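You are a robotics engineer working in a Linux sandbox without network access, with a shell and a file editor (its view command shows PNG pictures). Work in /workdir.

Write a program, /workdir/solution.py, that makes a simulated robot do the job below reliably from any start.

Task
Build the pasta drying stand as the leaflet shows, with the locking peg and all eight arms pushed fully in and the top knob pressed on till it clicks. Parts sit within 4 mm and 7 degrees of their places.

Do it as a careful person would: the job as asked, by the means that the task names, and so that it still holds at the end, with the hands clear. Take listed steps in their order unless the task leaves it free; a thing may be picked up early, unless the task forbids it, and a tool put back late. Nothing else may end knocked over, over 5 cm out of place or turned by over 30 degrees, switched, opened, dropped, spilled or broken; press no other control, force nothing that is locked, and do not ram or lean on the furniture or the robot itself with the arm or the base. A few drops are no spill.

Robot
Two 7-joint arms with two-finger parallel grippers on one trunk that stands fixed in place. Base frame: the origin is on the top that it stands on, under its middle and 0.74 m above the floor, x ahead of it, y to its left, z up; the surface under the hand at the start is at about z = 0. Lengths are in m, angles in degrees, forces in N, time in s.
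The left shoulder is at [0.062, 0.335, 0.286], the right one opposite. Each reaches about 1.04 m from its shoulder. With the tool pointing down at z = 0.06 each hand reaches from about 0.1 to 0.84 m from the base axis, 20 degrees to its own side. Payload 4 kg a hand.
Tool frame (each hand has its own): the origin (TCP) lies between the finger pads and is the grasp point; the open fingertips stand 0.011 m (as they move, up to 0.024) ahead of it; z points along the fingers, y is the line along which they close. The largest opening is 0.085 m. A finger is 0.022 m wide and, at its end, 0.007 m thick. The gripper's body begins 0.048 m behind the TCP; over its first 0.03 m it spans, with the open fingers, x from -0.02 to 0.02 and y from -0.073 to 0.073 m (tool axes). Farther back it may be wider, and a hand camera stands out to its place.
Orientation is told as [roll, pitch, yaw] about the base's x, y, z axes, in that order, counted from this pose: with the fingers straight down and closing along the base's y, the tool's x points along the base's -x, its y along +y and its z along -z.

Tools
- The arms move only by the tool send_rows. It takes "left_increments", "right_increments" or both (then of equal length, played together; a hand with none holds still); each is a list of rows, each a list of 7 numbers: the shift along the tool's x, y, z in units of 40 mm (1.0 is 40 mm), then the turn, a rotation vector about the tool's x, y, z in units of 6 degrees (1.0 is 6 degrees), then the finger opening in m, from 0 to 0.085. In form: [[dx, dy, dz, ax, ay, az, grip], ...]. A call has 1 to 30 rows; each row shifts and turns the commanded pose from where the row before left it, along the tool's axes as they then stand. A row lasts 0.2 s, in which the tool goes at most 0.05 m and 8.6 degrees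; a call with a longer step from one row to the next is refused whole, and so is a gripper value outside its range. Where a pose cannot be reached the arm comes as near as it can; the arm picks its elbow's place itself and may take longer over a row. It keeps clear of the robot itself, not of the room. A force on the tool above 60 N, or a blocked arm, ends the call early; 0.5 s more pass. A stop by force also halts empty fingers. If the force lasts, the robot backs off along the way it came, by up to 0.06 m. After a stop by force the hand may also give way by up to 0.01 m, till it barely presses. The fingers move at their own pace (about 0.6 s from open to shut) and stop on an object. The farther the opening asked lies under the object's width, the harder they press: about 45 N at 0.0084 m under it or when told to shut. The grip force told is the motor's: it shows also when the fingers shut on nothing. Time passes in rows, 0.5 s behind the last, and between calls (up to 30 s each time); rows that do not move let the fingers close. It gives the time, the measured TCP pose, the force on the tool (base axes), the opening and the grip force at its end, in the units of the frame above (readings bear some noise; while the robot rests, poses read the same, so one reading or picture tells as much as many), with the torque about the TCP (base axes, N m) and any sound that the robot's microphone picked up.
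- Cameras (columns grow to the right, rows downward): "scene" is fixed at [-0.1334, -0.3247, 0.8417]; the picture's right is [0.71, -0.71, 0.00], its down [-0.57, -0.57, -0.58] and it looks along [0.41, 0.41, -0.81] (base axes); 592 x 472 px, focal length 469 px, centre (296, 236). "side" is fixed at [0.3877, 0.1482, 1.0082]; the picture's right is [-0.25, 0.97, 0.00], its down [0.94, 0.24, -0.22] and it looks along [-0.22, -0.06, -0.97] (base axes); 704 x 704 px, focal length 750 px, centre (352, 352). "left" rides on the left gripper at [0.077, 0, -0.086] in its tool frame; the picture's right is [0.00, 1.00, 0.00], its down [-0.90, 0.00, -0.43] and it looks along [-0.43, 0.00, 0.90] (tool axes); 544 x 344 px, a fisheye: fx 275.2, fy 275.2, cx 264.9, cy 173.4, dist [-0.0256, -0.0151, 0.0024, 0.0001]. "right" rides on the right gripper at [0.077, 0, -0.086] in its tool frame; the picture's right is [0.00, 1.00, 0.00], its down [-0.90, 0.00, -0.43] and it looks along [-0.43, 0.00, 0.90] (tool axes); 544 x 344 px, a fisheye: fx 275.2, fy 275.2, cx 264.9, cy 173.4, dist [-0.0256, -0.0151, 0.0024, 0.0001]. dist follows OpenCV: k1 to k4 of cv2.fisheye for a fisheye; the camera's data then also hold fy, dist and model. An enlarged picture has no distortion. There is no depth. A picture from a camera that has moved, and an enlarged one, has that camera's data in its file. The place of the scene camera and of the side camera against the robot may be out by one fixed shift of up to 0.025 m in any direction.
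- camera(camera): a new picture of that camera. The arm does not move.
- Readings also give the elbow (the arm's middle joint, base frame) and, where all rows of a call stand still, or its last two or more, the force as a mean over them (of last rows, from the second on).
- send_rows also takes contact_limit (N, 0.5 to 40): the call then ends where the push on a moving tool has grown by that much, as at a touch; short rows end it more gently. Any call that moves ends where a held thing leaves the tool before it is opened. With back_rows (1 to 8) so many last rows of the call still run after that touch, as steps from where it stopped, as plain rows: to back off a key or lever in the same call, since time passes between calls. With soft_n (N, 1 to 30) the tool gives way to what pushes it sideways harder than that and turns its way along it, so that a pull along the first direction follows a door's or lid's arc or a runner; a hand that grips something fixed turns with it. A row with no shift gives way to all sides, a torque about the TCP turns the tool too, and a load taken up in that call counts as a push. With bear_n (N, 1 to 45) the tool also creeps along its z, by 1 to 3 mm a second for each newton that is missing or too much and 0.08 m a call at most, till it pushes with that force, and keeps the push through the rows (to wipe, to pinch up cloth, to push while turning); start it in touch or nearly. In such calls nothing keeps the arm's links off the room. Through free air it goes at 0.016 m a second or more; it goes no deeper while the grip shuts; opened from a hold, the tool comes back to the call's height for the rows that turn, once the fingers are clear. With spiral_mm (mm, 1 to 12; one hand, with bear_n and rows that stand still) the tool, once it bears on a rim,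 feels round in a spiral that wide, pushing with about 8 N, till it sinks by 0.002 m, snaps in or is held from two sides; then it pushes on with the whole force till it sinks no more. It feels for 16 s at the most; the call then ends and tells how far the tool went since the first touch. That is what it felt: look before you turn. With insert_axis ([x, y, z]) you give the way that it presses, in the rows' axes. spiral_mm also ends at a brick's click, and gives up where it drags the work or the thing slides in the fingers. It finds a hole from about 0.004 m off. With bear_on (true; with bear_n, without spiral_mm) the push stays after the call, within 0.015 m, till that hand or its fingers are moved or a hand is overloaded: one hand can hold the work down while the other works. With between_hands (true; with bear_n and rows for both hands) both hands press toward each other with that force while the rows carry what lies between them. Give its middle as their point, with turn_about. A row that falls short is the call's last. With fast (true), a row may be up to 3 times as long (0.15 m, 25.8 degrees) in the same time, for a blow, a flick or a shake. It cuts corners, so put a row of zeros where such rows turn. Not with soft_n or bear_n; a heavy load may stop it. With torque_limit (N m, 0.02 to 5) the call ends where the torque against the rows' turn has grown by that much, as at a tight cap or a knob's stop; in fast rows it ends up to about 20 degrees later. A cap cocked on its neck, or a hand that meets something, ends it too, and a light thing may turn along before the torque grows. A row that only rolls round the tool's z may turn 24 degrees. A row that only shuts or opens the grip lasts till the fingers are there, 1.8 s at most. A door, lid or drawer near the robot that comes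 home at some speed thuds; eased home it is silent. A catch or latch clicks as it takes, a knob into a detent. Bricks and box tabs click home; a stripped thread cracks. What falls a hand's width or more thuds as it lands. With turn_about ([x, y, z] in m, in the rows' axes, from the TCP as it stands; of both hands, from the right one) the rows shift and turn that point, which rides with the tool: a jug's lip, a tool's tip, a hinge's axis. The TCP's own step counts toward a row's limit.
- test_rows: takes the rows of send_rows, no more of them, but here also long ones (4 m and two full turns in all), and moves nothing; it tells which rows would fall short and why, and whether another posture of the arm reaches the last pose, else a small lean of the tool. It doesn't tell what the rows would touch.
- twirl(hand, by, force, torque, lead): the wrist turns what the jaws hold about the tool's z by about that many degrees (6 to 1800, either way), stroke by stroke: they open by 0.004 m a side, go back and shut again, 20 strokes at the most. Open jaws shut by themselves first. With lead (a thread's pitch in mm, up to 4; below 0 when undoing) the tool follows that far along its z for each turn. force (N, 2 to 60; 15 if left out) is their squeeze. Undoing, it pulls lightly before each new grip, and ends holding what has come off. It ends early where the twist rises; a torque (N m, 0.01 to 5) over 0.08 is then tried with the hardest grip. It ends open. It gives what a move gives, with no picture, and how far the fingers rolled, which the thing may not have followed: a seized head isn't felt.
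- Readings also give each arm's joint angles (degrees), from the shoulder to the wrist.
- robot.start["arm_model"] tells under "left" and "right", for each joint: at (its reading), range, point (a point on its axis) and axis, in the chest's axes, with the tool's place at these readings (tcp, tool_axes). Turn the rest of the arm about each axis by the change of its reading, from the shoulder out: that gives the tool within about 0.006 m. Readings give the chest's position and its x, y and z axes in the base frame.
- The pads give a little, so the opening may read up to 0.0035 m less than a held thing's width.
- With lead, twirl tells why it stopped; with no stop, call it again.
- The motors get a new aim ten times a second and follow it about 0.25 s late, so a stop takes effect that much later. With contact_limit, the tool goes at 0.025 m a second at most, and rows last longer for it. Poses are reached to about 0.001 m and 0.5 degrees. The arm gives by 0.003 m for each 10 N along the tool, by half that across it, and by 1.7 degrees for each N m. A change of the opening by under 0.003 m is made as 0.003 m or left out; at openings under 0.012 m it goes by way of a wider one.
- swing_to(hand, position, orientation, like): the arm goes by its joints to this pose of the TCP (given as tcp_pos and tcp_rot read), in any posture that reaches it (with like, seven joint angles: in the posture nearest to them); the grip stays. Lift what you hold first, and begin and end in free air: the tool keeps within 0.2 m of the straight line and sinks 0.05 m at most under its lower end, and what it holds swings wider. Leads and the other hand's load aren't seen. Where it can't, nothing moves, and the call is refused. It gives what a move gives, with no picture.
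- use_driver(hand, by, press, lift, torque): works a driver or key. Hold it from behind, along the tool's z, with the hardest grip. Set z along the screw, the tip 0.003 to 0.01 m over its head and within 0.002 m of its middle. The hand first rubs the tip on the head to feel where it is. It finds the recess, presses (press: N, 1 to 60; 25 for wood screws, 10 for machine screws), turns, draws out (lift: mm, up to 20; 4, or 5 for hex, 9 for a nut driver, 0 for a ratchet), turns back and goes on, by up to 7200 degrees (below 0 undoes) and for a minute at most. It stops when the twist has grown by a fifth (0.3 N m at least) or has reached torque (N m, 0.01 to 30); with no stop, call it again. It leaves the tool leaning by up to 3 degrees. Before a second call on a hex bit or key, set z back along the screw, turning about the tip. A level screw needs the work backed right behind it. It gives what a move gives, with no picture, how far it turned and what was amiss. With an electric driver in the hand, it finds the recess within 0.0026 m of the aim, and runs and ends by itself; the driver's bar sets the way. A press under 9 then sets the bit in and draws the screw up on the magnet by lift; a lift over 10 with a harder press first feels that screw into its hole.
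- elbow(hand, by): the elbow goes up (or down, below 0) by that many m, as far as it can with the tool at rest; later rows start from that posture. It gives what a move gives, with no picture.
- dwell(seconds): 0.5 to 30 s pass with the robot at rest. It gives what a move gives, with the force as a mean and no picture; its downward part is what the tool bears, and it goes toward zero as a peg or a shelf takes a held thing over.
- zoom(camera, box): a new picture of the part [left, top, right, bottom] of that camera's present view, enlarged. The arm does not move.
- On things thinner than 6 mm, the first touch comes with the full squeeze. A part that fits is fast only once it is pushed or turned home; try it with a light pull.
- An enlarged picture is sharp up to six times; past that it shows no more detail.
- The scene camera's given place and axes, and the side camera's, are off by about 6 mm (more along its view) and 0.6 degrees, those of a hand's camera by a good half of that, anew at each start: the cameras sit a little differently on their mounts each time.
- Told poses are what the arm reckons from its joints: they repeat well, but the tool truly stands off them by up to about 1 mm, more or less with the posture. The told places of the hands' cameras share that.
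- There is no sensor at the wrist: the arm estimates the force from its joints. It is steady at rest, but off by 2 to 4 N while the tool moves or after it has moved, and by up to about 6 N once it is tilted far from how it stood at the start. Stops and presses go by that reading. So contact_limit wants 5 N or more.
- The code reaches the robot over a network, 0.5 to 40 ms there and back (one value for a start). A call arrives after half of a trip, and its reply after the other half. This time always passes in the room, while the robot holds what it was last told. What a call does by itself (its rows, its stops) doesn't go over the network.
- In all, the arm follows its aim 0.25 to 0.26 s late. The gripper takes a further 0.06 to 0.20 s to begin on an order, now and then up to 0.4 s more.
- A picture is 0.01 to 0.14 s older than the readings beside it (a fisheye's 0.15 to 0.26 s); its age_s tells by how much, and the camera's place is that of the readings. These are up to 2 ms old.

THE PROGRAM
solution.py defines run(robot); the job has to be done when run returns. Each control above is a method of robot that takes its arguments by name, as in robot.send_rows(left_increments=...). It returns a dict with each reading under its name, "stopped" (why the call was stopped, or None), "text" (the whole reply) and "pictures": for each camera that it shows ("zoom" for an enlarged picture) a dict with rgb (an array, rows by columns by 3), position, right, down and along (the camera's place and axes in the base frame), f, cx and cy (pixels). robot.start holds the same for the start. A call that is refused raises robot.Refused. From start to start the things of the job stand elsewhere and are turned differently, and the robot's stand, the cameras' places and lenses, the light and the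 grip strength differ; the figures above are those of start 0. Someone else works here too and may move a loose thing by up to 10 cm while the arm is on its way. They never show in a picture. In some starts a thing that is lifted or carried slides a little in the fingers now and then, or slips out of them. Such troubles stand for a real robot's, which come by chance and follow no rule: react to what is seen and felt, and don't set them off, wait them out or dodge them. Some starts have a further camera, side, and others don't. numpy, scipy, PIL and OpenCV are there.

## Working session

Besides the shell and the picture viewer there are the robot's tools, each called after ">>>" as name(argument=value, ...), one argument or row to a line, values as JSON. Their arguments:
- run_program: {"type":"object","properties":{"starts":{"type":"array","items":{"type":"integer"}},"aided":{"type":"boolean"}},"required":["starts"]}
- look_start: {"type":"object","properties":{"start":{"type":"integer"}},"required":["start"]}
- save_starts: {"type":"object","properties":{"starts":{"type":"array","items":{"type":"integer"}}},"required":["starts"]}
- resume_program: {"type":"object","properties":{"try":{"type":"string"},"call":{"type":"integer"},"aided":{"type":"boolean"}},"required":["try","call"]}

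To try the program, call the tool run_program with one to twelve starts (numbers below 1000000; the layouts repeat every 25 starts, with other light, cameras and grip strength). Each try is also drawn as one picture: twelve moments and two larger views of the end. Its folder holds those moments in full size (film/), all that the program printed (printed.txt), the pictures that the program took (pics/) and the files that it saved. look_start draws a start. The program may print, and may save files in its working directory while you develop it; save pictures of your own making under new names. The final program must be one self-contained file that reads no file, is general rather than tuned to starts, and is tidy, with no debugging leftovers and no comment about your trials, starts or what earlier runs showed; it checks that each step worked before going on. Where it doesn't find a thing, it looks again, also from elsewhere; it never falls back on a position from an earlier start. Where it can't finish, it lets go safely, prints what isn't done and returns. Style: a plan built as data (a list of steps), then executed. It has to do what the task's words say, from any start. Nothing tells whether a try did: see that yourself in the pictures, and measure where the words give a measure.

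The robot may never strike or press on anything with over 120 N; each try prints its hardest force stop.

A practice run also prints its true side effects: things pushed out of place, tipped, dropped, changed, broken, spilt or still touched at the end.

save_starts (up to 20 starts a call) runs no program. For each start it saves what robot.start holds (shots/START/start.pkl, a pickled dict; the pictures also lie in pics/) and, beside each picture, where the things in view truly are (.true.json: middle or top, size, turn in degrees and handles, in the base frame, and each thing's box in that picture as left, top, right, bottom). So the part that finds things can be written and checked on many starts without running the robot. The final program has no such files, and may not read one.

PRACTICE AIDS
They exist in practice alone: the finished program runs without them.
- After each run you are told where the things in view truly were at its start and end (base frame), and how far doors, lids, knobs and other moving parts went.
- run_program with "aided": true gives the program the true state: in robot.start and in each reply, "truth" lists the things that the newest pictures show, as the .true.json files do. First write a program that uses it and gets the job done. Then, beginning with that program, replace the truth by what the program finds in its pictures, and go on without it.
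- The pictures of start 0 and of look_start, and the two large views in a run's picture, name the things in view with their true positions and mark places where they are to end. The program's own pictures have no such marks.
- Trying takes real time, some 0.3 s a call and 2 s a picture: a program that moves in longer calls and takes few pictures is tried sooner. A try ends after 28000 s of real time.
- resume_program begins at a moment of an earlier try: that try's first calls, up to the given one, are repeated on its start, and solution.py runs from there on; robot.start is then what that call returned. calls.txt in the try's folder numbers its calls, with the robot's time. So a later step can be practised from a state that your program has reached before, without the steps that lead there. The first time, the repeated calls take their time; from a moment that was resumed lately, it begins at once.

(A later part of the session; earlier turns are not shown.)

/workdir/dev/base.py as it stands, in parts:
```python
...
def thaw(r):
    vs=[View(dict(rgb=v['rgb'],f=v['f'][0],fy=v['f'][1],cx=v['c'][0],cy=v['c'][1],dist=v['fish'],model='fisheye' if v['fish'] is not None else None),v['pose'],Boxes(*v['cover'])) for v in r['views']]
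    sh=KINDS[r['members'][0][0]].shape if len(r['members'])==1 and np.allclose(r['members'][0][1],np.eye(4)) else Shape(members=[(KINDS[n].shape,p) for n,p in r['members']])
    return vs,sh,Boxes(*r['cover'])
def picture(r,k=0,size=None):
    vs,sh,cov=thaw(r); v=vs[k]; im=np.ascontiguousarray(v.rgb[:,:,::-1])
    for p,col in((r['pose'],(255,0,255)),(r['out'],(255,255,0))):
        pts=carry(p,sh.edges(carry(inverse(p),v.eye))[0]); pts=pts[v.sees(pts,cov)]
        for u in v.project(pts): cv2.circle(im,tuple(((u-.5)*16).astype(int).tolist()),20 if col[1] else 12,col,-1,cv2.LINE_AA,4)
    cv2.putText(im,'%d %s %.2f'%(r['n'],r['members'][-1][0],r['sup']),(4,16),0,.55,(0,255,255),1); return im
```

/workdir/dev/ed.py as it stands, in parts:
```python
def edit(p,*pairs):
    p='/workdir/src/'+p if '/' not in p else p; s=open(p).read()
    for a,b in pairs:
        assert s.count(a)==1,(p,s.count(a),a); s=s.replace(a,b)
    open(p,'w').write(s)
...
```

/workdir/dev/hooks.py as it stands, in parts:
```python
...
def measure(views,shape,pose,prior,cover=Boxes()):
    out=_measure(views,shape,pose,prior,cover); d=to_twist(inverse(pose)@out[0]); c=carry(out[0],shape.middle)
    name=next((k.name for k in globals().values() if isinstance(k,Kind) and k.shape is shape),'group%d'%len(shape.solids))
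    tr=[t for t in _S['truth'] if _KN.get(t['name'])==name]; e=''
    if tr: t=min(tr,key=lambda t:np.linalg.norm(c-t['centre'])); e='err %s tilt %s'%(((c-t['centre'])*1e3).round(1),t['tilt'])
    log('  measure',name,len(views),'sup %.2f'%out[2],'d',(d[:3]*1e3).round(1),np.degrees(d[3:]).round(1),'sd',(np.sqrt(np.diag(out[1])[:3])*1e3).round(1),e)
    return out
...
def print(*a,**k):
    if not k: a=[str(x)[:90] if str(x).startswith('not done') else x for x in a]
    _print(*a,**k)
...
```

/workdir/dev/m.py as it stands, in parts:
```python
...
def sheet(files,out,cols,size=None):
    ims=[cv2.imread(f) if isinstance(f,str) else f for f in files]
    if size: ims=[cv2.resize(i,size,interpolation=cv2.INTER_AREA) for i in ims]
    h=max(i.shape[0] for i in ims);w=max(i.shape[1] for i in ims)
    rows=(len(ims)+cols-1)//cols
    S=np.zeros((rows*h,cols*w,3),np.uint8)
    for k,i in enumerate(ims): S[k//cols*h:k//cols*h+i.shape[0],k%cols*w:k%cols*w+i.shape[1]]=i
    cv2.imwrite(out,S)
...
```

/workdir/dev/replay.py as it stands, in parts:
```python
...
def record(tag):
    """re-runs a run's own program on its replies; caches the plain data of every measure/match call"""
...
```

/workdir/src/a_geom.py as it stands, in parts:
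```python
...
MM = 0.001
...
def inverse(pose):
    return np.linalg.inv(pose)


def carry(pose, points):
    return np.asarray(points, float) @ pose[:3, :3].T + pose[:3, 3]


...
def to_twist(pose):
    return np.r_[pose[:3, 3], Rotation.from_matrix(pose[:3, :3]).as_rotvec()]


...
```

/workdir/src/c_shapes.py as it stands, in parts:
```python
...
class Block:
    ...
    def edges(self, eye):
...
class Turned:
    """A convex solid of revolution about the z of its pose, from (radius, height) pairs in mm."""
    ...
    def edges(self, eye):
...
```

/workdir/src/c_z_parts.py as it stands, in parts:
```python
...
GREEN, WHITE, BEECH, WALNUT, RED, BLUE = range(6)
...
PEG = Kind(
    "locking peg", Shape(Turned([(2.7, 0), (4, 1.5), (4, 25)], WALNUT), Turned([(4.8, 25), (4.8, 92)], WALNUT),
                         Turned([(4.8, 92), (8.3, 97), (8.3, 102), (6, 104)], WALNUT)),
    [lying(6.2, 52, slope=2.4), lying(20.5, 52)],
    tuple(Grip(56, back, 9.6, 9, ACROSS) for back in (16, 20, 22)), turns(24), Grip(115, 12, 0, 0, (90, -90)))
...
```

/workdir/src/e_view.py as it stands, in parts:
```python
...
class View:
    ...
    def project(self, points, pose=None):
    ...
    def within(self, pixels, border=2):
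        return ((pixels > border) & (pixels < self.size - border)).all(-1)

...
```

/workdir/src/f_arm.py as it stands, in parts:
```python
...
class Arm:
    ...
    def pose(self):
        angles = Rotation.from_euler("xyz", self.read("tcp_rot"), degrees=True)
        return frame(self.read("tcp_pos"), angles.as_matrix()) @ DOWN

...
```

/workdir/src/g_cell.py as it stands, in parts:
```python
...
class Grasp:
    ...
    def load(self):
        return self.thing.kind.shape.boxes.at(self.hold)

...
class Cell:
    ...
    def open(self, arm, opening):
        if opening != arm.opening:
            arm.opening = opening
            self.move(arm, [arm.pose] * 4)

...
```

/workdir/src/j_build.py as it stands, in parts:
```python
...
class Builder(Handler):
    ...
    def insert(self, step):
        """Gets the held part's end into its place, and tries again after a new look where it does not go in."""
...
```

```bash
cd /workdir && ls runs | tail -12; ls runs/023_start2 | head -50; cat runs/023_start2/printed.txt | tail; python3 - <<'E'
import pickle
f=open('/workdir/runs/023_start2/replies.pkl','rb'); L=[]
while True:
    try: L.append(pickle.load(f))
    except EOFError: break
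print(len(L))
for r in L[::-1]:
    if isinstance(r,tuple) and isinstance(r[2],dict) and r[2].get('truth'):
        print(r[0]); 
        for t in r[2]['truth']: print(t)
        break
E
```

```text
020_start7
020_start8
021_start7
021_start8
022_start0
022_start1
022_start10
022_start2
023_start1
023_start10
023_start2
023_start3
calls.txt
film
film.png
log.txt
pics
printed.txt
replies.pkl
solution.py
state_077_fit_wand.pkl
state_077_keep_top_knob_within_reach.pkl
state_105_fit_tall_post.pkl
state_131_fit_locking_peg.pkl
state_205_fit_lower_hub.pkl
state_231_fit_lower_arm_1.pkl
state_263_fit_lower_arm_2.pkl
state_306_fit_lower_arm_3.pkl
state_336_fit_lower_arm_4.pkl
state_365_fit_short_post.pkl
state_392_fit_upper_hub.pkl
state_417_fit_upper_arm_1.pkl
state_449_fit_upper_arm_2.pkl
state_477_fit_upper_arm_3.pkl
state_505_fit_upper_arm_4.pkl
state_532_fit_top_knob.pkl
state_573_check_locking_peg.pkl
state_577_check_lower_arm_1.pkl
state_583_check_lower_arm_2.pkl
state_589_check_lower_arm_3.pkl
state_594_check_lower_arm_4.pkl
state_598_check_upper_arm_1.pkl
state_602_check_upper_arm_2.pkl
state_607_check_upper_arm_3.pkl
state_611_check_upper_arm_4.pkl
fit the locking peg: the fingers missed the locking peg
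the stand is built
calls 620 real 1581 cpu 123
621
send_rows
{'name': 'marble base', 'centre': [0.259, 0.078, 0.034], 'size': [0.15, 0.15, 0.068], 'yaw': -60.0, 'tilt': 0, 'foot_top_z': [0.0, 0.068]}
{'name': 'tall post', 'centre': [0.259, 0.078, 0.111], 'size': [0.038, 0.038, 0.173], 'yaw': 120.0, 'tilt': 0, 'foot_top_z': [0.024, 0.197]}
{'name': 'locking peg', 'centre': [0.284, 0.037, 0.05], 'size': [0.104, 0.017, 0.017], 'yaw': -57.0, 'tilt': 90, 'foot_top_z': [0.038, 0.061]}
{'name': 'square hub', 'centre': [0.259, 0.078, 0.237], 'size': [0.058, 0.058, 0.028], 'yaw': -105.0, 'tilt': 0, 'foot_top_z': [0.223, 0.251]}
{'name': 'drying arm', 'centre': [0.3, 0.008, 0.159], 'size': [0.141, 0.015, 0.015], 'yaw': -60.0, 'tilt': 4, 'foot_top_z': [0.148, 0.171]}
{'name': 'drying arm', 'centre': [0.329, 0.119, 0.16], 'size': [0.141, 0.015, 0.015], 'yaw': 31.0, 'tilt': 3, 'foot_top_z': [0.148, 0.171]}
{'name': 'drying arm', 'centre': [0.216, 0.146, 0.159], 'size': [0.141, 0.015, 0.015], 'yaw': 123.0, 'tilt': 4, 'foot_top_z': [0.147, 0.171]}
{'name': 'drying arm', 'centre': [0.189, 0.037, 0.16], 'size': [0.141, 0.015, 0.015], 'yaw': -150.0, 'tilt': 3, 'foot_top_z': [0.148, 0.171]}
{'name': 'square hub', 'centre': [0.259, 0.078, 0.163], 'size': [0.058, 0.058, 0.028], 'yaw': 30.0, 'tilt': 0, 'foot_top_z': [0.149, 0.177]}
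{'name': 'drying arm', 'centre': [0.337, 0.055, 0.235], 'size': [0.141, 0.015, 0.015], 'yaw': -16.0, 'tilt': 11, 'foot_top_z': [0.223, 0.246]}
{'name': 'drying arm', 'centre': [0.282, 0.156, 0.234], 'size': [0.141, 0.015, 0.015], 'yaw': 74.0, 'tilt': 3, 'foot_top_z': [0.222, 0.245]}
{'name': 'drying arm', 'centre': [0.181, 0.1, 0.234], 'size': [0.141, 0.015, 0.015], 'yaw': 164.0, 'tilt': 3, 'foot_top_z': [0.222, 0.245]}
{'name': 'drying arm', 'centre': [0.237, 0.0, 0.234], 'size': [0.141, 0.015, 0.015], 'yaw': -105.0, 'tilt': 3, 'foot_top_z': [0.222, 0.245]}
{'name': 'short post', 'centre': [0.259, 0.078, 0.22], 'size': [0.034, 0.034, 0.086], 'yaw': -149.0, 'tilt': 0, 'foot_top_z': [0.177, 0.263]}
{'name': 'noodle wand', 'centre': [0.198, 0.103, 0.08], 'size': [0.015, 0.015, 0.112], 'yaw': 91.0, 'tilt': 0, 'foot_top_z': [0.024, 0.136]}
{'name': 'top knob', 'centre': [0.259, 0.078, 0.265], 'size': [0.029, 0.029, 0.028], 'yaw': 108.0, 'tilt': 0, 'foot_top_z': [0.251, 0.279]}
```

```bash
cd /workdir && awk '/===== fit the locking peg/,/===== fit the lower hub/' runs/023_start2/log.txt | cut -c1-220; cat dev/show.py dev/pic.py dev/st.py dev/ed.py dev/lg.sh
```

```text
[131 314s] ===== fit the locking peg
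[131 314s] plan ('locking peg', 'right', array([ 209., -414.,   20.]), 'grip', 2, 'tilt 25', 'cost 8.5', array([ 0.34, -0.07,  0.  ])) cpu 16.5
[134 343s]     swing_to right {} [0.2333, -0.4335, 0.36] F [1.3, 0.0, 0.4] op 0.0192 
[136 346s]   measure locking peg 1 sup 0.62 d [-0.9  0.6 -2.5] [0.  0.1 0. ] sd [0.5 0.4 0.4] err [ 0.1 -0.4  0.4] tilt 0
[138 349s]     send_rows right {'contact_limit': 12.0} [0.2144, -0.4198, 0.0415] F [0.5, -1.2, 0.8] op 0.0192 
[146 368s]   measure locking peg 3 sup 0.69 d [-0.1 -0.3 -0.2] [-0.2 -0.1  0. ] sd [0.4 0.2 0.2] err [ 0.7 -0.1  1. ] tilt 23
[146 368s]   measure locking peg 3 sup 0.69 d [-0.2 -0.3 -0.3] [-0.2 -0.3  0. ] sd [0.4 0.2 0.2] err [ 0.7 -0.1  0.8] tilt 23
[146 368s]   measure locking peg 3 sup 0.69 d [-0.2 -0.3 -0.3] [-0.2 -0.3  0. ] sd [0.4 0.2 0.2] err [ 0.7 -0.1  0.8] tilt 23
[148 371s]     send_rows right {'contact_limit': 8.0} [0.2936, -0.0727, 0.0278] F [-0.1, 0.5, 1.5] op 0.01 
[150 375s] set_down ('', '') cpu 0.8
[150 375s] plan ('locking peg', 'left', array([290., -73.,   6.]), 'grip', 2, 'tilt 2', 'cost 1.6', None) cpu 1.6
[153 389s]     swing_to right {} [0.2803, -0.4498, 0.3597] F [-0.5, 1.1, 0.2] op 0.0185 
[155 401s]     swing_to left {} [0.2899, -0.0727, 0.3601] F [-0.2, -0.7, 0.5] op 0.0185 
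[157 403s]   measure locking peg 1 sup 0.65 d [ 0.2 -0.9  0.8] [0.  0.2 0. ] sd [0.4 0.4 0.4] err [-0.8  0.   0.6] tilt 17
[159 407s]     send_rows left {'contact_limit': 12.0} [0.2859, -0.0738, 0.0292] F [0.0, -1.6, 2.3] op 0.0185 
[162 413s] TROUBLE the fingers missed the locking peg
[175 455s]   measure locking peg 1 sup 0.70 d [-2.5  2.9 -1. ] [ 1.8 -0.3 -0.1] sd [0.6 0.5 0.4] err [ 1.2 -0.2  2.9] tilt 91
[175 455s] relocate ('', '') cpu 6.8
[175 455s] plan ('locking peg', 'left', array([291., -86.,   9.]), 'grip', 1, 'tilt 3', 'cost 1.7', None) cpu 1.4
[178 471s]     swing_to left {} [0.291, -0.0863, 0.3599] F [0.4, 0.2, 0.8] op 0.0189 
[180 474s]   measure locking peg 1 sup 0.63 d [-0.5 -0.4  1.8] [ 0.3  0.  -0. ] sd [0.5 0.4 0.4] err [-0.6  0.4  3.5] tilt 91
[182 477s]     send_rows left {'contact_limit': 12.0} [0.2863, -0.086, 0.0304] F [0.3, -1.4, 1.9] op 0.0189 
[187 491s]   measure group9 1 sup 0.74 d [-0.8 -0.2  0.7] [ 0.2  0.3 -0.6] sd [0.5 0.5 0.3] 
[188 491s]   measure tall post 1 sup 0.73 d [-0.1 -0.3 -0.3] [-0.2 -0.   0.3] sd [0.4 0.4 0.4] err [-1.2 -0.  -0.1] tilt 0
[192 496s]   measure locking peg 3 sup 0.61 d [-1.9 -0.5  0.2] [-0.4  1.2  0. ] sd [0.3 0.2 0.3] err [-1.5 -0.4  1.7] tilt 71
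[192 496s]   measure locking peg 3 sup 0.60 d [-2.  -0.6  0.1] [-0.5  1.2  0. ] sd [0.3 0.2 0.3] err [-1.4 -0.3  1.5] tilt 71
[192 496s]   measure locking peg 3 sup 0.62 d [-2.  -0.4  0.2] [-0.4  1.2  0. ] sd [0.3 0.2 0.3] err [-1.5 -0.4  1.6] tilt 71
[195 498s]   measure tall post 1 sup 0.53 d [-0.1  0.4  0.6] [0. 0. 0.] sd [0.4 0.4 0.5] err [-0.8  0.2  0.5] tilt 0
[198 502s]     send_rows left {'contact_limit': 8.0} [0.2846, 0.0146, 0.0729] F [0.7, -3.7, -0.9] op 0.0092 
[199 502s] sunk ('7.6 of 23.7', 'true out', '16.2') cpu 0.0
[200 505s]     send_rows left {'contact_limit': 8.0} [0.2757, 0.0288, 0.0733] F [1.9, -5.3, -1.3] op 0.0092 
[203 508s]   measure group9 1 sup 0.70 d [-1.6  1.2  0.1] [0.1 0.1 0. ] sd [0.5 0.5 0.5] 
[204 508s]   measure tall post 1 sup 0.67 d [ 0.2 -0.4 -0.2] [-0.1  0.1  0.6] sd [0.6 0.5 0.6] err [-0.9  1.2 -0.6] tilt 0
[205 508s]   measure locking peg 1 sup 0.70 d [-0.1 -0.6  0.8] [-0.3  0.2 -0. ] sd [0.5 0.4 0.4] err [-1.3  0.5  1.1] tilt 77
[205 508s] look_over ('locking peg', array([-0.55, -0.57,  0.86]), 'true out', '0.4', 'yaw 0.6') cpu 0.2
[205 508s] ===== fit the lower hub
# usage: show.py RUN n n n-m ...   (magenta: guess, cyan: fit)
from base import *
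rec=record(sys.argv[1]); want=set()
for a in sys.argv[2:]:
    x=list(map(int,a.split('-'))); want|=set(range(x[0],x[-1]+1))
ims=[picture(r,k) for r in rec if r['n'] in want for k in range(len(r['views'])) if len(r['views'])<5]
sheet(ims,'/tmp/a.png',3 if len(ims)<7 else 4,size=None if len(ims)<7 else (440,440))
# usage: pic.py RUN FIRSTCALL n n ... -> /tmp/a.png raw pictures of those calls
import pickle,sys,numpy as np,glob,cv2
f=open(glob.glob(f'/workdir/runs/{sys.argv[1]}/replies.pkl')[0],'rb'); st=pickle.load(f); n=int(sys.argv[2]); want=[int(a.split(':')[0]) for a in sys.argv[3:]]; cam={int(a.split(':')[0]):a.split(':')[1] for a in sys.argv[3:] if ':' in a}; P=[]
while n<max(want):
    name,kw,r=pickle.load(f); n+=1
    if n in want and not isinstance(r,str):
        for k,p in r['pictures'].items():
            if n in cam and k!=cam[n]: continue
            im=cv2.imdecode(p['rgb'],1)[...,::-1].copy(); s=520/max(im.shape[:2]); im=cv2.resize(im,None,fx=s,fy=s,interpolation=cv2.INTER_AREA); c=np.zeros((520,520,3),np.uint8); c[:im.shape[0],:im.shape[1]]=im
            cv2.putText(c,f'{n} {k}',(5,20),0,.6,(0,255,255),2); P.append(c)
while len(P)%3 and len(P)>3: P.append(0*P[0])
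cv2.imwrite('/tmp/a.png',np.vstack([np.hstack(P[i:i+3]) for i in range(0,len(P),3)]))
from base import *
class _F:
    Refused=Exception
def load(run,suffix):
    d=pickle.load(open(sorted(glob.glob(f'/workdir/runs/{run}/state_*_{suffix}.pkl'))[0],'rb'))
    st=d['start']; st['pictures']={k:dict(p,rgb=np.zeros(p['rgb'],np.uint8)) for k,p in st['pictures'].items()}; r=_F(); r.start=st
    b=Builder(r); b.readings.update(d['readings']); b.unexplored=Boxes()
    for a,m,o in zip(b.arms,d['mounts'],d['openings']): a.mount,a.opening=m,o
    b.things=[Thing(KINDS[n],p,l,STEPS.get(m),STEPS.get(s)) for n,p,l,m,s in d['things']]
    b.fixtures+=BEHIND_LEAFLET.at(shift(next(t for t in b.things if t.kind is LEAFLET).pose[0,3]))
    b.stand={'base':b.things[0],**{n:t for n in STEPS for t in b.things if t.step is STEPS[n]}}
    return b
def put(b,arm,pose,opening=None):
    q=arm.chain.solve(pose); n=arm.name
    b.readings[n+'_tcp_pos']=pose[:3,3]; b.readings[n+'_tcp_rot']=Rotation.from_matrix((pose@DOWN)[:3,:3]).as_euler('xyz',degrees=True); b.readings[n+'_joint angles']=q
    if opening is not None: arm.opening=opening; b.readings[n+'_opening']=opening
def why(arm,pose,hand,obst):
    q=arm.chain.solve(pose)
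    if q is None: return 'noIK'
    hand,wrist,links=hand.at(pose),WRIST.at(pose),arm.links(q)
    return 'q%s marg %.0f hand %.1f wrist %.1f links %.1f self %.1f'%(q.round(),arm.chain.margin(q),hand.gap(obst)*1e3,wrist.gap(obst)*1e3,links.gap(obst)*1e3,(hand+wrist).gap(arm.column+links[:1])*1e3)
def edit(p,*pairs):
    p='/workdir/src/'+p if '/' not in p else p; s=open(p).read()
    for a,b in pairs:
        assert s.count(a)==1,(p,s.count(a),a); s=s.replace(a,b)
    open(p,'w').write(s)
def fn(p,name,new):
    p='/workdir/src/'+p; s=open(p).read()
    i=s.index('    def %s('%name); ends=[x for x in (s.find('\n    def ',i+5),s.find('\n    @',i+5),s.find('\n    # ---',i+5),s.find('\n\n\n',i)+1) if x>0]
    j=min(ends) if ends else len(s); open(p,'w').write(s[:i]+new.strip('\n')+'\n'+s[j:])
# usage: lg.sh RUNDIRGLOB FROM_PATTERN [N]
grep -v "group1 6" /workdir/runs/$1/log.txt | grep -v swing_to | sed -n "/$2/,\$p" | head -${3:-60} | cut -c1-220 | sed -E 's/ +/ /g; s/ sd \[[^]]*\]//; s/cpu 0\.[0-9]//; s/send_rows //; s/\{.contact_limit.: ([0-9]+).0\}/cl\1/; s/\[ /[/g; s/np\.//g; s/array//g; s/measure //; s/^\[([0-9]+) [0-9]+s\]/\1/' | grep -v -E "^[0-9]+ (take|bring|insert|release) \(|push \(.*True"
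```

```bash
cd /workdir && cat dev/base.py dev/replay.py | head -90; time python3 dev/show.py 023_start2 136 157 175 180 205 577
```

```text
import sys,pickle,glob,time,os; sys.path.insert(0,'/workdir/dev')
for _f in sorted(glob.glob('/workdir/src/*.py')): exec(compile(open(_f).read(),_f,'exec'))
from m import sheet
np.set_printoptions(precision=2,suppress=True,linewidth=170)
KN={'marble base':BASE,'tall post':TALL_POST,'short post':SHORT_POST,'square hub':HUB,'top knob':KNOB,'noodle wand':WAND,'drying arm':ARM,'locking peg':PEG}
def true_pose(t):
    k=KN[t['name']]; x,y,z=t['centre']
    if k in(ARM,PEG): return standing(x,y,t['yaw'])@lying(20.5,70.5 if k is ARM else 52)
    return standing(x,y,t['yaw'],.006 if k is WAND else 0)
def survey(s):
    out,tr=pickle.load(open(glob.glob(f'/workdir/runs/015_start{s}/survey.pkl')[0],'rb')); V=[]
    for o in out:
        cov=Boxes(o['cover'],o['halves'])+Boxes(o['cover2'],o['halves2']); own=0 if o['hand']=='left' else len(o['cover'])
        cov=cov[[i for i in range(len(cov.halves)) if i not in range(own+7,own+12)]]
        v=View(o['pic'],o['tool']@o['mount'],cov); v.tag=o['tag']; v.hand=o['hand']; v.tool=o['tool']; v.mount=o['mount']; V.append(v)
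    return V,[(KN[t['name']],true_pose(t)) for t in tr if t['name'] in KN]
STARTS=(2,3,4,7,26,30,31,34)
def draw(v,items,scale=1,col=(255,255,0)):
    im=cv2.resize(v.rgb[:,:,::-1],None,fx=scale,fy=scale,interpolation=cv2.INTER_CUBIC)
    for sh,p in items:
        pts=carry(p,sh.edges(carry(inverse(p),v.eye))[0]); pts=pts[~v.cover.crossed(pts,v.eye).any(0)]
        for u in v.project(pts):
            if np.abs(u).max()<2000: cv2.circle(im,tuple(((u*scale-.5)*16).astype(int).tolist()),14,col,-1,cv2.LINE_AA,4)
    return im
from replay import record
KINDS={k.name:k for k in list(globals().values()) if isinstance(k,Kind)}
def thaw(r):
    vs=[View(dict(rgb=v['rgb'],f=v['f'][0],fy=v['f'][1],cx=v['c'][0],cy=v['c'][1],dist=v['fish'],model='fisheye' if v['fish'] is not None else None),v['pose'],Boxes(*v['cover'])) for v in r['views']]
    sh=KINDS[r['members'][0][0]].shape if len(r['members'])==1 and np.allclose(r['members'][0][1],np.eye(4)) else Shape(members=[(KINDS[n].shape,p) for n,p in r['members']])
    return vs,sh,Boxes(*r['cover'])
def picture(r,k=0,size=None):
    vs,sh,cov=thaw(r); v=vs[k]; im=np.ascontiguousarray(v.rgb[:,:,::-1])
    for p,col in((r['pose'],(255,0,255)),(r['out'],(255,255,0))):
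        pts=carry(p,sh.edges(carry(inverse(p),v.eye))[0]); pts=pts[v.sees(pts,cov)]
        for u in v.project(pts): cv2.circle(im,tuple(((u-.5)*16).astype(int).tolist()),20 if col[1] else 12,col,-1,cv2.LINE_AA,4)
    cv2.putText(im,'%d %s %.2f'%(r['n'],r['members'][-1][0],r['sup']),(4,16),0,.55,(0,255,255),1); return im
import sys,pickle,glob,os,time,types; sys.path.insert(0,'/workdir/dev')
import numpy as np,cv2
from m import sheet
np.set_printoptions(precision=2,suppress=True,linewidth=190)
class End(BaseException): pass
def _fat(d):
    d=dict(d); d['pictures']={k:dict(p,rgb=cv2.imdecode(p['rgb'],1)) for k,p in d['pictures'].items()}; return d
class Fake:
    class Refused(Exception): pass
    def __init__(s,run): s.f=open(run+'/replies.pkl','rb'); s.start=_fat(pickle.load(s.f))
    def __getattr__(s,name):
        def call(**kw):
            try: n,k,r=pickle.load(s.f)
            except EOFError: raise SystemExit
            if n!=name: print('DIVERGED',n,name); raise SystemExit
            if isinstance(r,str): raise s.Refused(r)
            return _fat(r)
        return call
def record(tag):
    """re-runs a run's own program on its replies; caches the plain data of every measure/match call"""
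    run=glob.glob(f'/workdir/runs/{tag}')[0]; cache='/tmp/rec_%s.pkl'%os.path.basename(run)
    if os.path.exists(cache): return pickle.load(open(cache,'rb'))
    os.makedirs('/tmp/rp',exist_ok=True); os.chdir('/tmp/rp')
    m=types.ModuleType('sol'); sys.modules['sol']=m; g=m.__dict__; exec(compile(open(run+'/solution.py').read(),'sol','exec'),g)
    rec=[]; inner=g['measure']; mt=g['match']; depth=[0]
    kinds=g['_KINDS']
    def members(shape):
        for k in kinds:
            if k.shape is shape: return [(k.name,np.eye(4))]
        return [(k.name,p@np.linalg.inv(s.pose)) for s,p in shape.solids for k in kinds if k.shape.solids[0][0] is s]
    def vw(v): return dict(rgb=v.rgb,pose=v.pose,cover=(v.cover.poses,v.cover.halves),f=v.focal,c=v.centre,fish=v.fisheye)
    def add(views,shape,pose,prior,cover,out,sup,kind):
        c=g['_S']['cell']
        rec.append(dict(n=g['_S']['n'],kind=kind,views=[vw(v) for v in views],members=members(shape),pose=pose,prior=prior,cover=(cover.poses,cover.halves),out=out,sup=sup,truth=g['_S']['truth'],
          tools=c and [a.pose for a in c.arms],mounts=c and [a.mount for a in c.arms],lens=c and [a.lens.pose for a in c.arms],held=bool(c and c.held),stand=c and {n:(t.kind.name,t.pose) for n,t in c.stand.items()}))
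    def measure(views,shape,pose,prior,cover=g['Boxes']()):
        depth[0]=1; out=inner(views,shape,pose,prior,cover); depth[0]=0; add(views,shape,pose,prior,cover,out[0],out[2],'measure'); return out
    def match(view,shape,pose,prior,cover=g['Boxes']()):
        out=mt(view,shape,pose,prior,cover)
        if not depth[0]: add([view],shape,pose,prior,cover,pose@g['from_twist'](out.twist),out.support,'match')
        return out
    g['measure'],g['match']=measure,match
    g['run'](Fake(run)); pickle.dump(rec,open(cache,'wb')); return rec
fit the locking peg: the fingers missed the locking peg
the stand is built
calls 620 real 107 cpu 110
real	1m48.094s
user	1m48.071s
sys	0m2.709s
```

View /tmp/a.png

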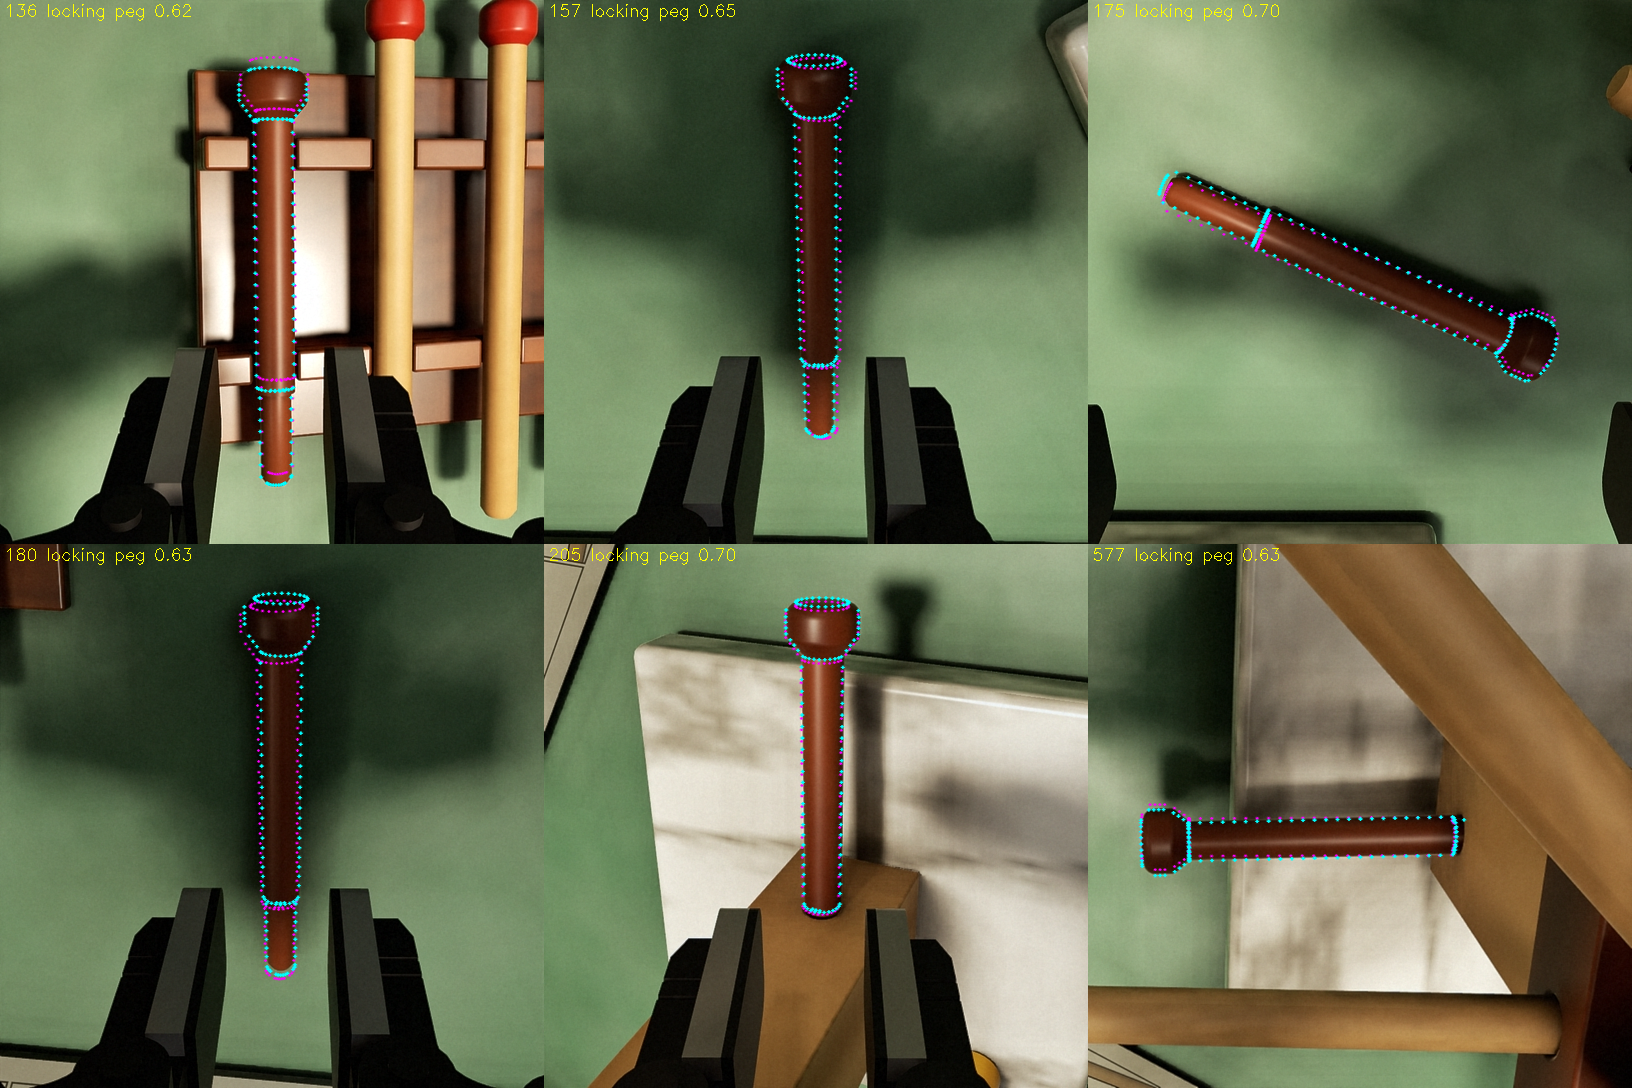

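```bash
cd /workdir && cat > /tmp/z.py <<'E'
import sys; sys.path.insert(0,'/workdir/dev')
from base import *
rec=record('023_start2')
ims=[]
for r in rec:
    if r['n'] in (577,175,146,192) and r['members'][-1][0]=='locking peg':
        vs,sh,cov=thaw(r)
        for v in vs[:1] if r['n'] in(577,175) else vs[1:]:
          for h in (98,20):
            p=r['out']; c=v.project(carry(p,(0,0,h*MM)))
            if not v.within(c,30): continue
            s=np.linalg.norm(v.project(carry(p,(0,0,h*MM))+v.pose[:3,0]*MM)-c); k=16/s
            M=np.array([[k,0,240-k*(c[0]-.5)],[0,k,240-k*(c[1]-.5)]])
            im=cv2.warpAffine(np.ascontiguousarray(v.rgb[:,:,::-1]),M,(480,480),flags=cv2.INTER_CUBIC); im=(255*(im/255)**.6).astype(np.uint8)
            pts=carry(p,PEG.shape.edges(carry(inverse(p),v.eye))[0])
            for u in v.project(pts): cv2.circle(im,tuple(((k*(u-c)+240)*16).astype(int).tolist()),20,(255,255,0),-1,cv2.LINE_AA,4)
            cv2.putText(im,str(r['n']),(4,16),0,.55,(0,255,255),1)
            if (r['n'],h,id(v)) not in [x[0] for x in ims] and sum(x[0][:2]==(r['n'],h) for x in ims)<1: ims.append(((r['n'],h,id(v)),im))
sheet([x[1] for x in ims],'/tmp/a.png',4)
E
python3 /tmp/z.py
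```

```text
(no output)
```

View /tmp/a.png

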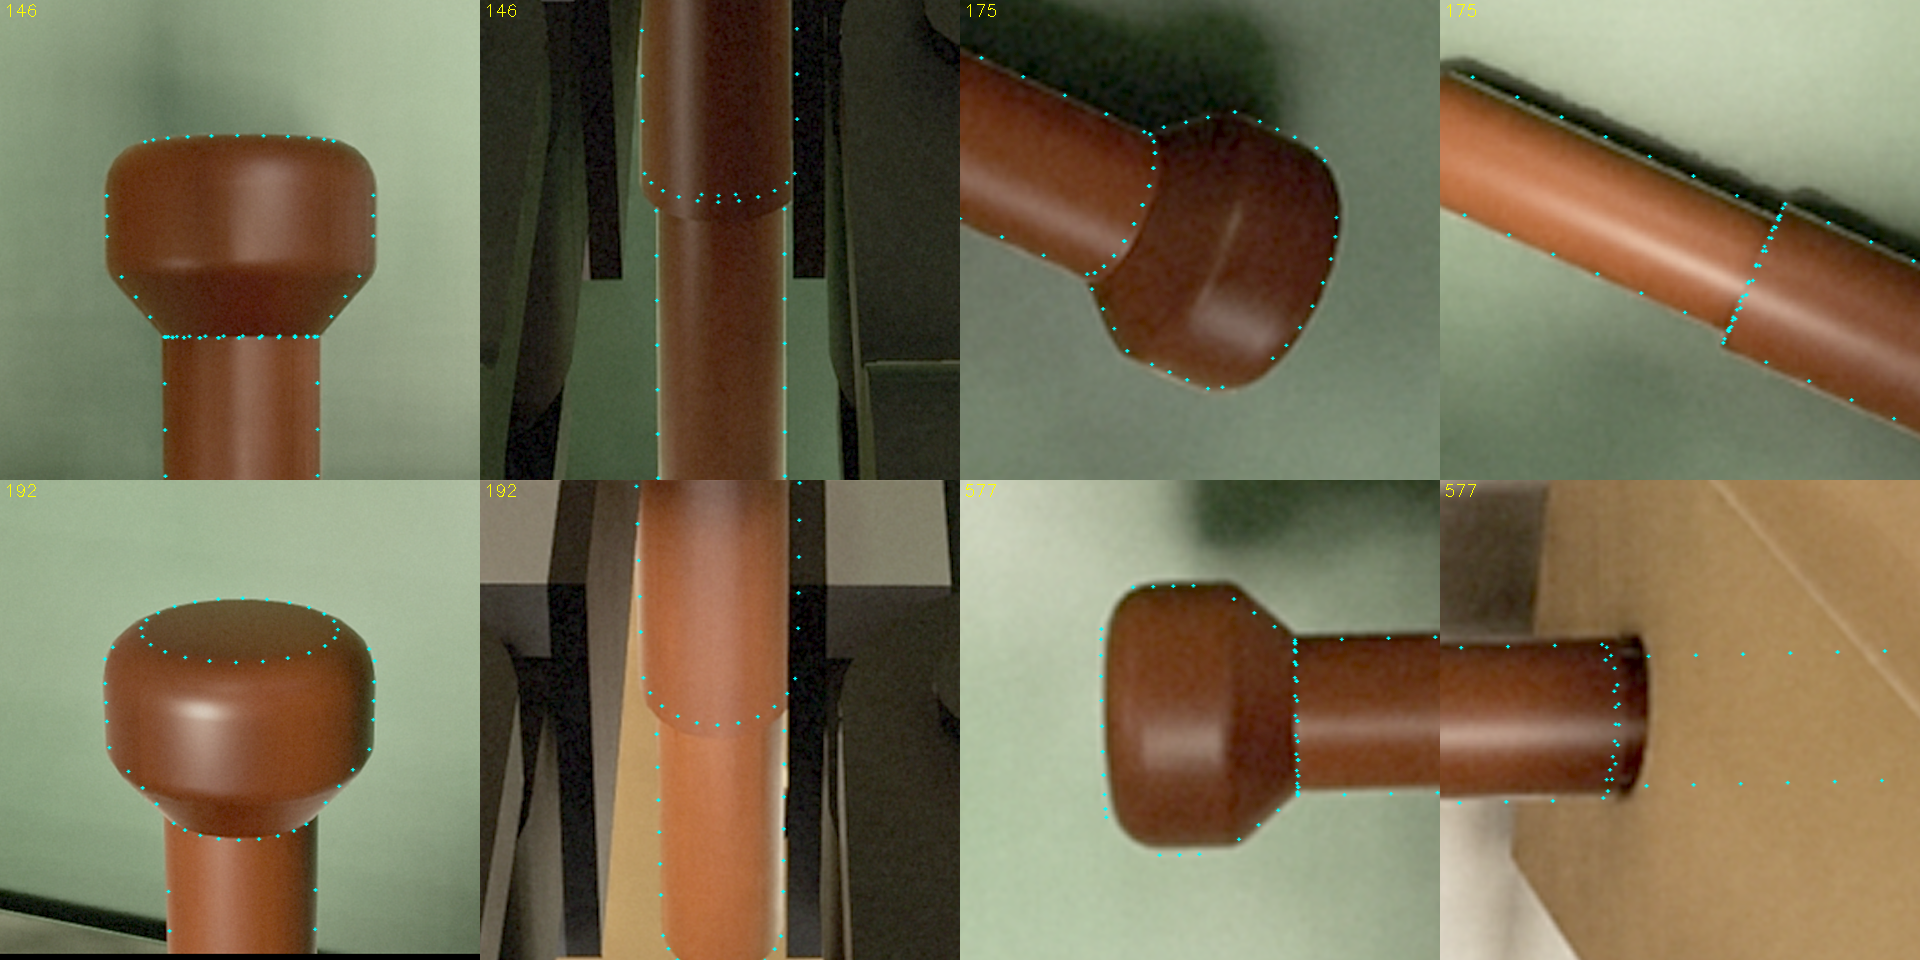

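```bash
cd /workdir && grep -h "look_over" runs/02[123]_start*/log.txt | sed -E 's/np\.//g' | python3 -c "
import sys,re,collections
D=collections.defaultdict(list)
for l in sys.stdin:
    m=re.search(r\"look_over \('([a-z ]+)[0-9]*', array\(\[(.*?)\]\), 'true out', '(.*?)'\",l)
    if m and m[3]!='?': D[m[1]].append((float(m[2].split(',')[2]),float(m[3])))
for k,v in D.items(): print(k,' '.join('%.1f/%.1f'%x for x in v))
"; grep -h TROUBLE runs/02[123]_start*/log.txt | cut -c1-150; grep -l "peg is not fully" runs/02*/log.txt
```

```text
wand 0.3/1.4 1.7/1.3 0.4/1.3 0.9/1.8 0.5/1.4 0.9/1.6 1.2/1.4 0.9/2.0 1.0/1.5 0.7/1.5
tall post -0.3/2.0 -0.1/2.0 0.2/2.0 -0.3/2.0 0.2/2.0 0.1/2.0 0.1/2.0 0.3/2.0 -0.2/2.0
locking peg 0.4/0.7 1.5/0.5 1.6/0.6 1.3/0.6 1.4/0.6 1.4/0.6 1.3/0.6 0.9/0.5 1.3/-0.2 0.9/-0.2 4.8/5.3 3.5/3.8 1.8/1.8 2.7/3.0 2.9/3.1 2.7/3.1 2.6/3.1 2.6/3.2 2.6/3.3 0.8/0.3 0.5/0.3 5.0/-0.2 4.7/0.0 0.3/0.1 0.2/0.2 0.6/-0.0 0.9/0.4 1.2/0.7 0.4/-0.4 0.8/0.6
lower hub -0.8/-0.5 -0.1/-0.5 0.0/-0.5 0.5/-0.5 -0.5/-0.5 -0.1/-0.5 0.1/-0.5
lower arm  0.5/0.8 0.4/0.2 -0.4/-0.3 -0.4/-0.3 0.6/-0.5 0.0/-0.1 0.2/-0.5 0.1/0.4 -0.2/-0.1 -2.2/-0.0 0.5/0.3 -0.8/0.4 0.2/-0.3 0.4/-0.6 -0.0/0.4 -0.5/0.5 0.1/0.1 0.1/0.0 -0.0/0.1 0.2/-0.9 -0.5/0.0 -0.6/0.0 -0.6/0.1 -0.6/0.1 0.3/0.5 0.1/0.3 0.0/-0.6 1.1/0.5 -0.0/0.5 -0.2/1.4 -0.5/0.4 -0.0/0.5 0.3/0.4 0.4/-0.5 -0.1/0.0 -0.8/-0.0 -0.4/0.0 -0.6/0.0 -2.1/-0.7 -0.7/0.0 0.4/-0.0 0.3/-0.2 -0.0/-0.0 -0.3/-0.1 -0.6/-0.1 -0.8/0.8 -0.5/-0.0 -0.4/-0.0
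short post -0.2/-0.5 -0.0/-0.5 -0.1/-0.5 0.5/-0.5 -0.3/-0.5 -0.1/-0.5 0.2/-0.5
upper hub -0.4/-0.0 0.3/-0.0 -0.3/-0.0 0.6/-0.0 -0.4/-0.0 0.7/-0.0 -0.2/-0.0
upper arm  -0.0/0.7 -0.1/-0.1 -0.2/0.6 0.5/-0.1 0.2/0.6 -0.2/0.6 0.6/-0.1 0.0/0.2 0.2/0.3 -1.3/0.2 7.2/-0.1 0.0/0.8 -0.9/-0.1 -0.2/-0.7 -0.1/0.1 0.5/0.9 -0.2/0.1 0.3/-0.4 -0.0/0.4 -0.3/-0.3 0.1/-0.4 -0.4/0.3 -0.6/0.3 -0.5/0.4 -0.7/-0.4 0.3/-0.0 -0.2/0.7 0.3/0.1 -0.1/0.1 -0.9/0.9 -0.9/0.1 -0.3/-0.8 -1.0/-0.5 0.4/0.9 -0.5/-0.1 -0.5/0.9 -0.3/-0.6 0.0/0.2 -0.7/0.2 -0.6/-0.1 -0.8/-0.1 -0.1/-0.1 -0.5/0.5 0.1/-0.1 -0.3/-0.3 -0.5/-0.6 -0.8/0.5 -0.6/0.5 -1.0/-0.3
top knob 0.9/-0.0 0.3/-0.0 2.3/2.0 1.5/-0.0 3.2/2.0 1.4/-0.0 2.2/2.0 1.0/-0.0 3.4/2.0 1.6/-0.0 1.7/2.0 1.1/-0.0
[330 591s] TROUBLE the hub slipped out of the fingers
[488 856s] TROUBLE the right arm has no clear way
[488 856s] TROUBLE the right arm has no clear way
[489 867s] TROUBLE the right arm has no clear way
[490 873s] TROUBLE the right arm has no clear way
[530 944s] TROUBLE the fingers cannot get at the end of the locking peg
[533 944s] TROUBLE the fingers cannot get at the end of the locking peg
[536 944s] TROUBLE the fingers cannot get at the end of the locking peg
[539 944s] TROUBLE the fingers cannot get at the end of the locking peg
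[542 944s] TROUBLE the fingers cannot get at the end of the locking peg
[545 944s] TROUBLE the fingers cannot get at the end of the locking peg
[534 952s] TROUBLE the fingers cannot get at the end of the locking peg
[579 1001s] TROUBLE the upper arm 3 was not fully home
[204 446s] TROUBLE the locking peg was not fully home
[215 472s] TROUBLE the locking peg was not fully home
[570 1016s] TROUBLE the fingers cannot get at the end of the locking peg
[575 1024s] TROUBLE the fingers cannot get at the end of the locking peg
[579 1026s] TROUBLE the fingers cannot get at the end of the locking peg
[583 1027s] TROUBLE the fingers cannot get at the end of the locking peg
[587 1028s] TROUBLE the fingers cannot get at the end of the locking peg
[591 1030s] TROUBLE the fingers cannot get at the end of the locking peg
[134 340s] TROUBLE the tall post slipped out of the fingers
[201 428s] TROUBLE the hub slipped out of the fingers
[159 387s] TROUBLE no camera can get a view of the tall post
[174 417s] TROUBLE no camera can get a view of the tall post
[187 434s] TROUBLE the fingers missed the locking peg
[203 474s] TROUBLE the fingers missed the locking peg
[219 515s] TROUBLE the left arm fell short by 8 mm
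[220 518s] TROUBLE the left arm fell short by 9 mm
[541 973s] TROUBLE the locking peg is not fully home
[545 975s] TROUBLE the locking peg is not fully home
[162 413s] TROUBLE the fingers missed the locking peg
runs/023_start1/log.txt
```

```bash
cd /workdir/dev && python3 - <<'E'
from ed import *
edit('c_z_parts.py',('''Turned([(2.7, 0), (4, 1.5), (4, 25)], WALNUT), Turned([(4.8, 25), (4.8, 92)], WALNUT),
                         Turned([(4.8, 92), (8.3, 97), (8.3, 102), (6, 104)], WALNUT)),''','''Turned([(2.7, 0), (4, 1.5), (4, 24)], WALNUT), Turned([(4.9, 24), (4.9, 92)], WALNUT),
                         Turned([(4.9, 92), (8.4, 96), (8.4, 102.2), (6.4, 104)], WALNUT)),'''))
E
cat > /tmp/z.py <<'E'
import sys; sys.path.insert(0,'/workdir/dev')
from base import *
rec=record('023_start1'); ims=[]
for r in rec:
    if r['n']>500 and r['members'][-1][0]=='locking peg':
        vs,sh,cov=thaw(r)
        p,_,s=measure(vs,sh,r['pose'],r['prior'],cov)
        print(r['n'],to_twist(inverse(r['pose'])@r['out'])[:3]*1e3,r['sup'],to_twist(inverse(r['pose'])@p)[:3]*1e3,s)
        ims.append(picture(r)); ims.append(picture(dict(r,out=p,sup=s)))
sheet(ims[:6],'/tmp/a.png',3)
E
python3 /tmp/z.py
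```

```text
check the locking peg: the locking peg is not fully home
check the locking peg: the locking peg is not fully home
the stand is built
calls 592 real 104 cpu 106
541 [-0.16  0.    4.32] 0.5214742448604346 [ 0.   -0.02  0.07] 0.7656194409664839
545 [-0.11 -0.05 -0.34] 0.5477860557599212 [ 0.13 -0.02 -4.6 ] 0.7435117266151299
549 [-0.43  0.01 -4.42] 0.6608428424989625 [ 0.18 -0.08 -4.37] 0.7341581658107826
```

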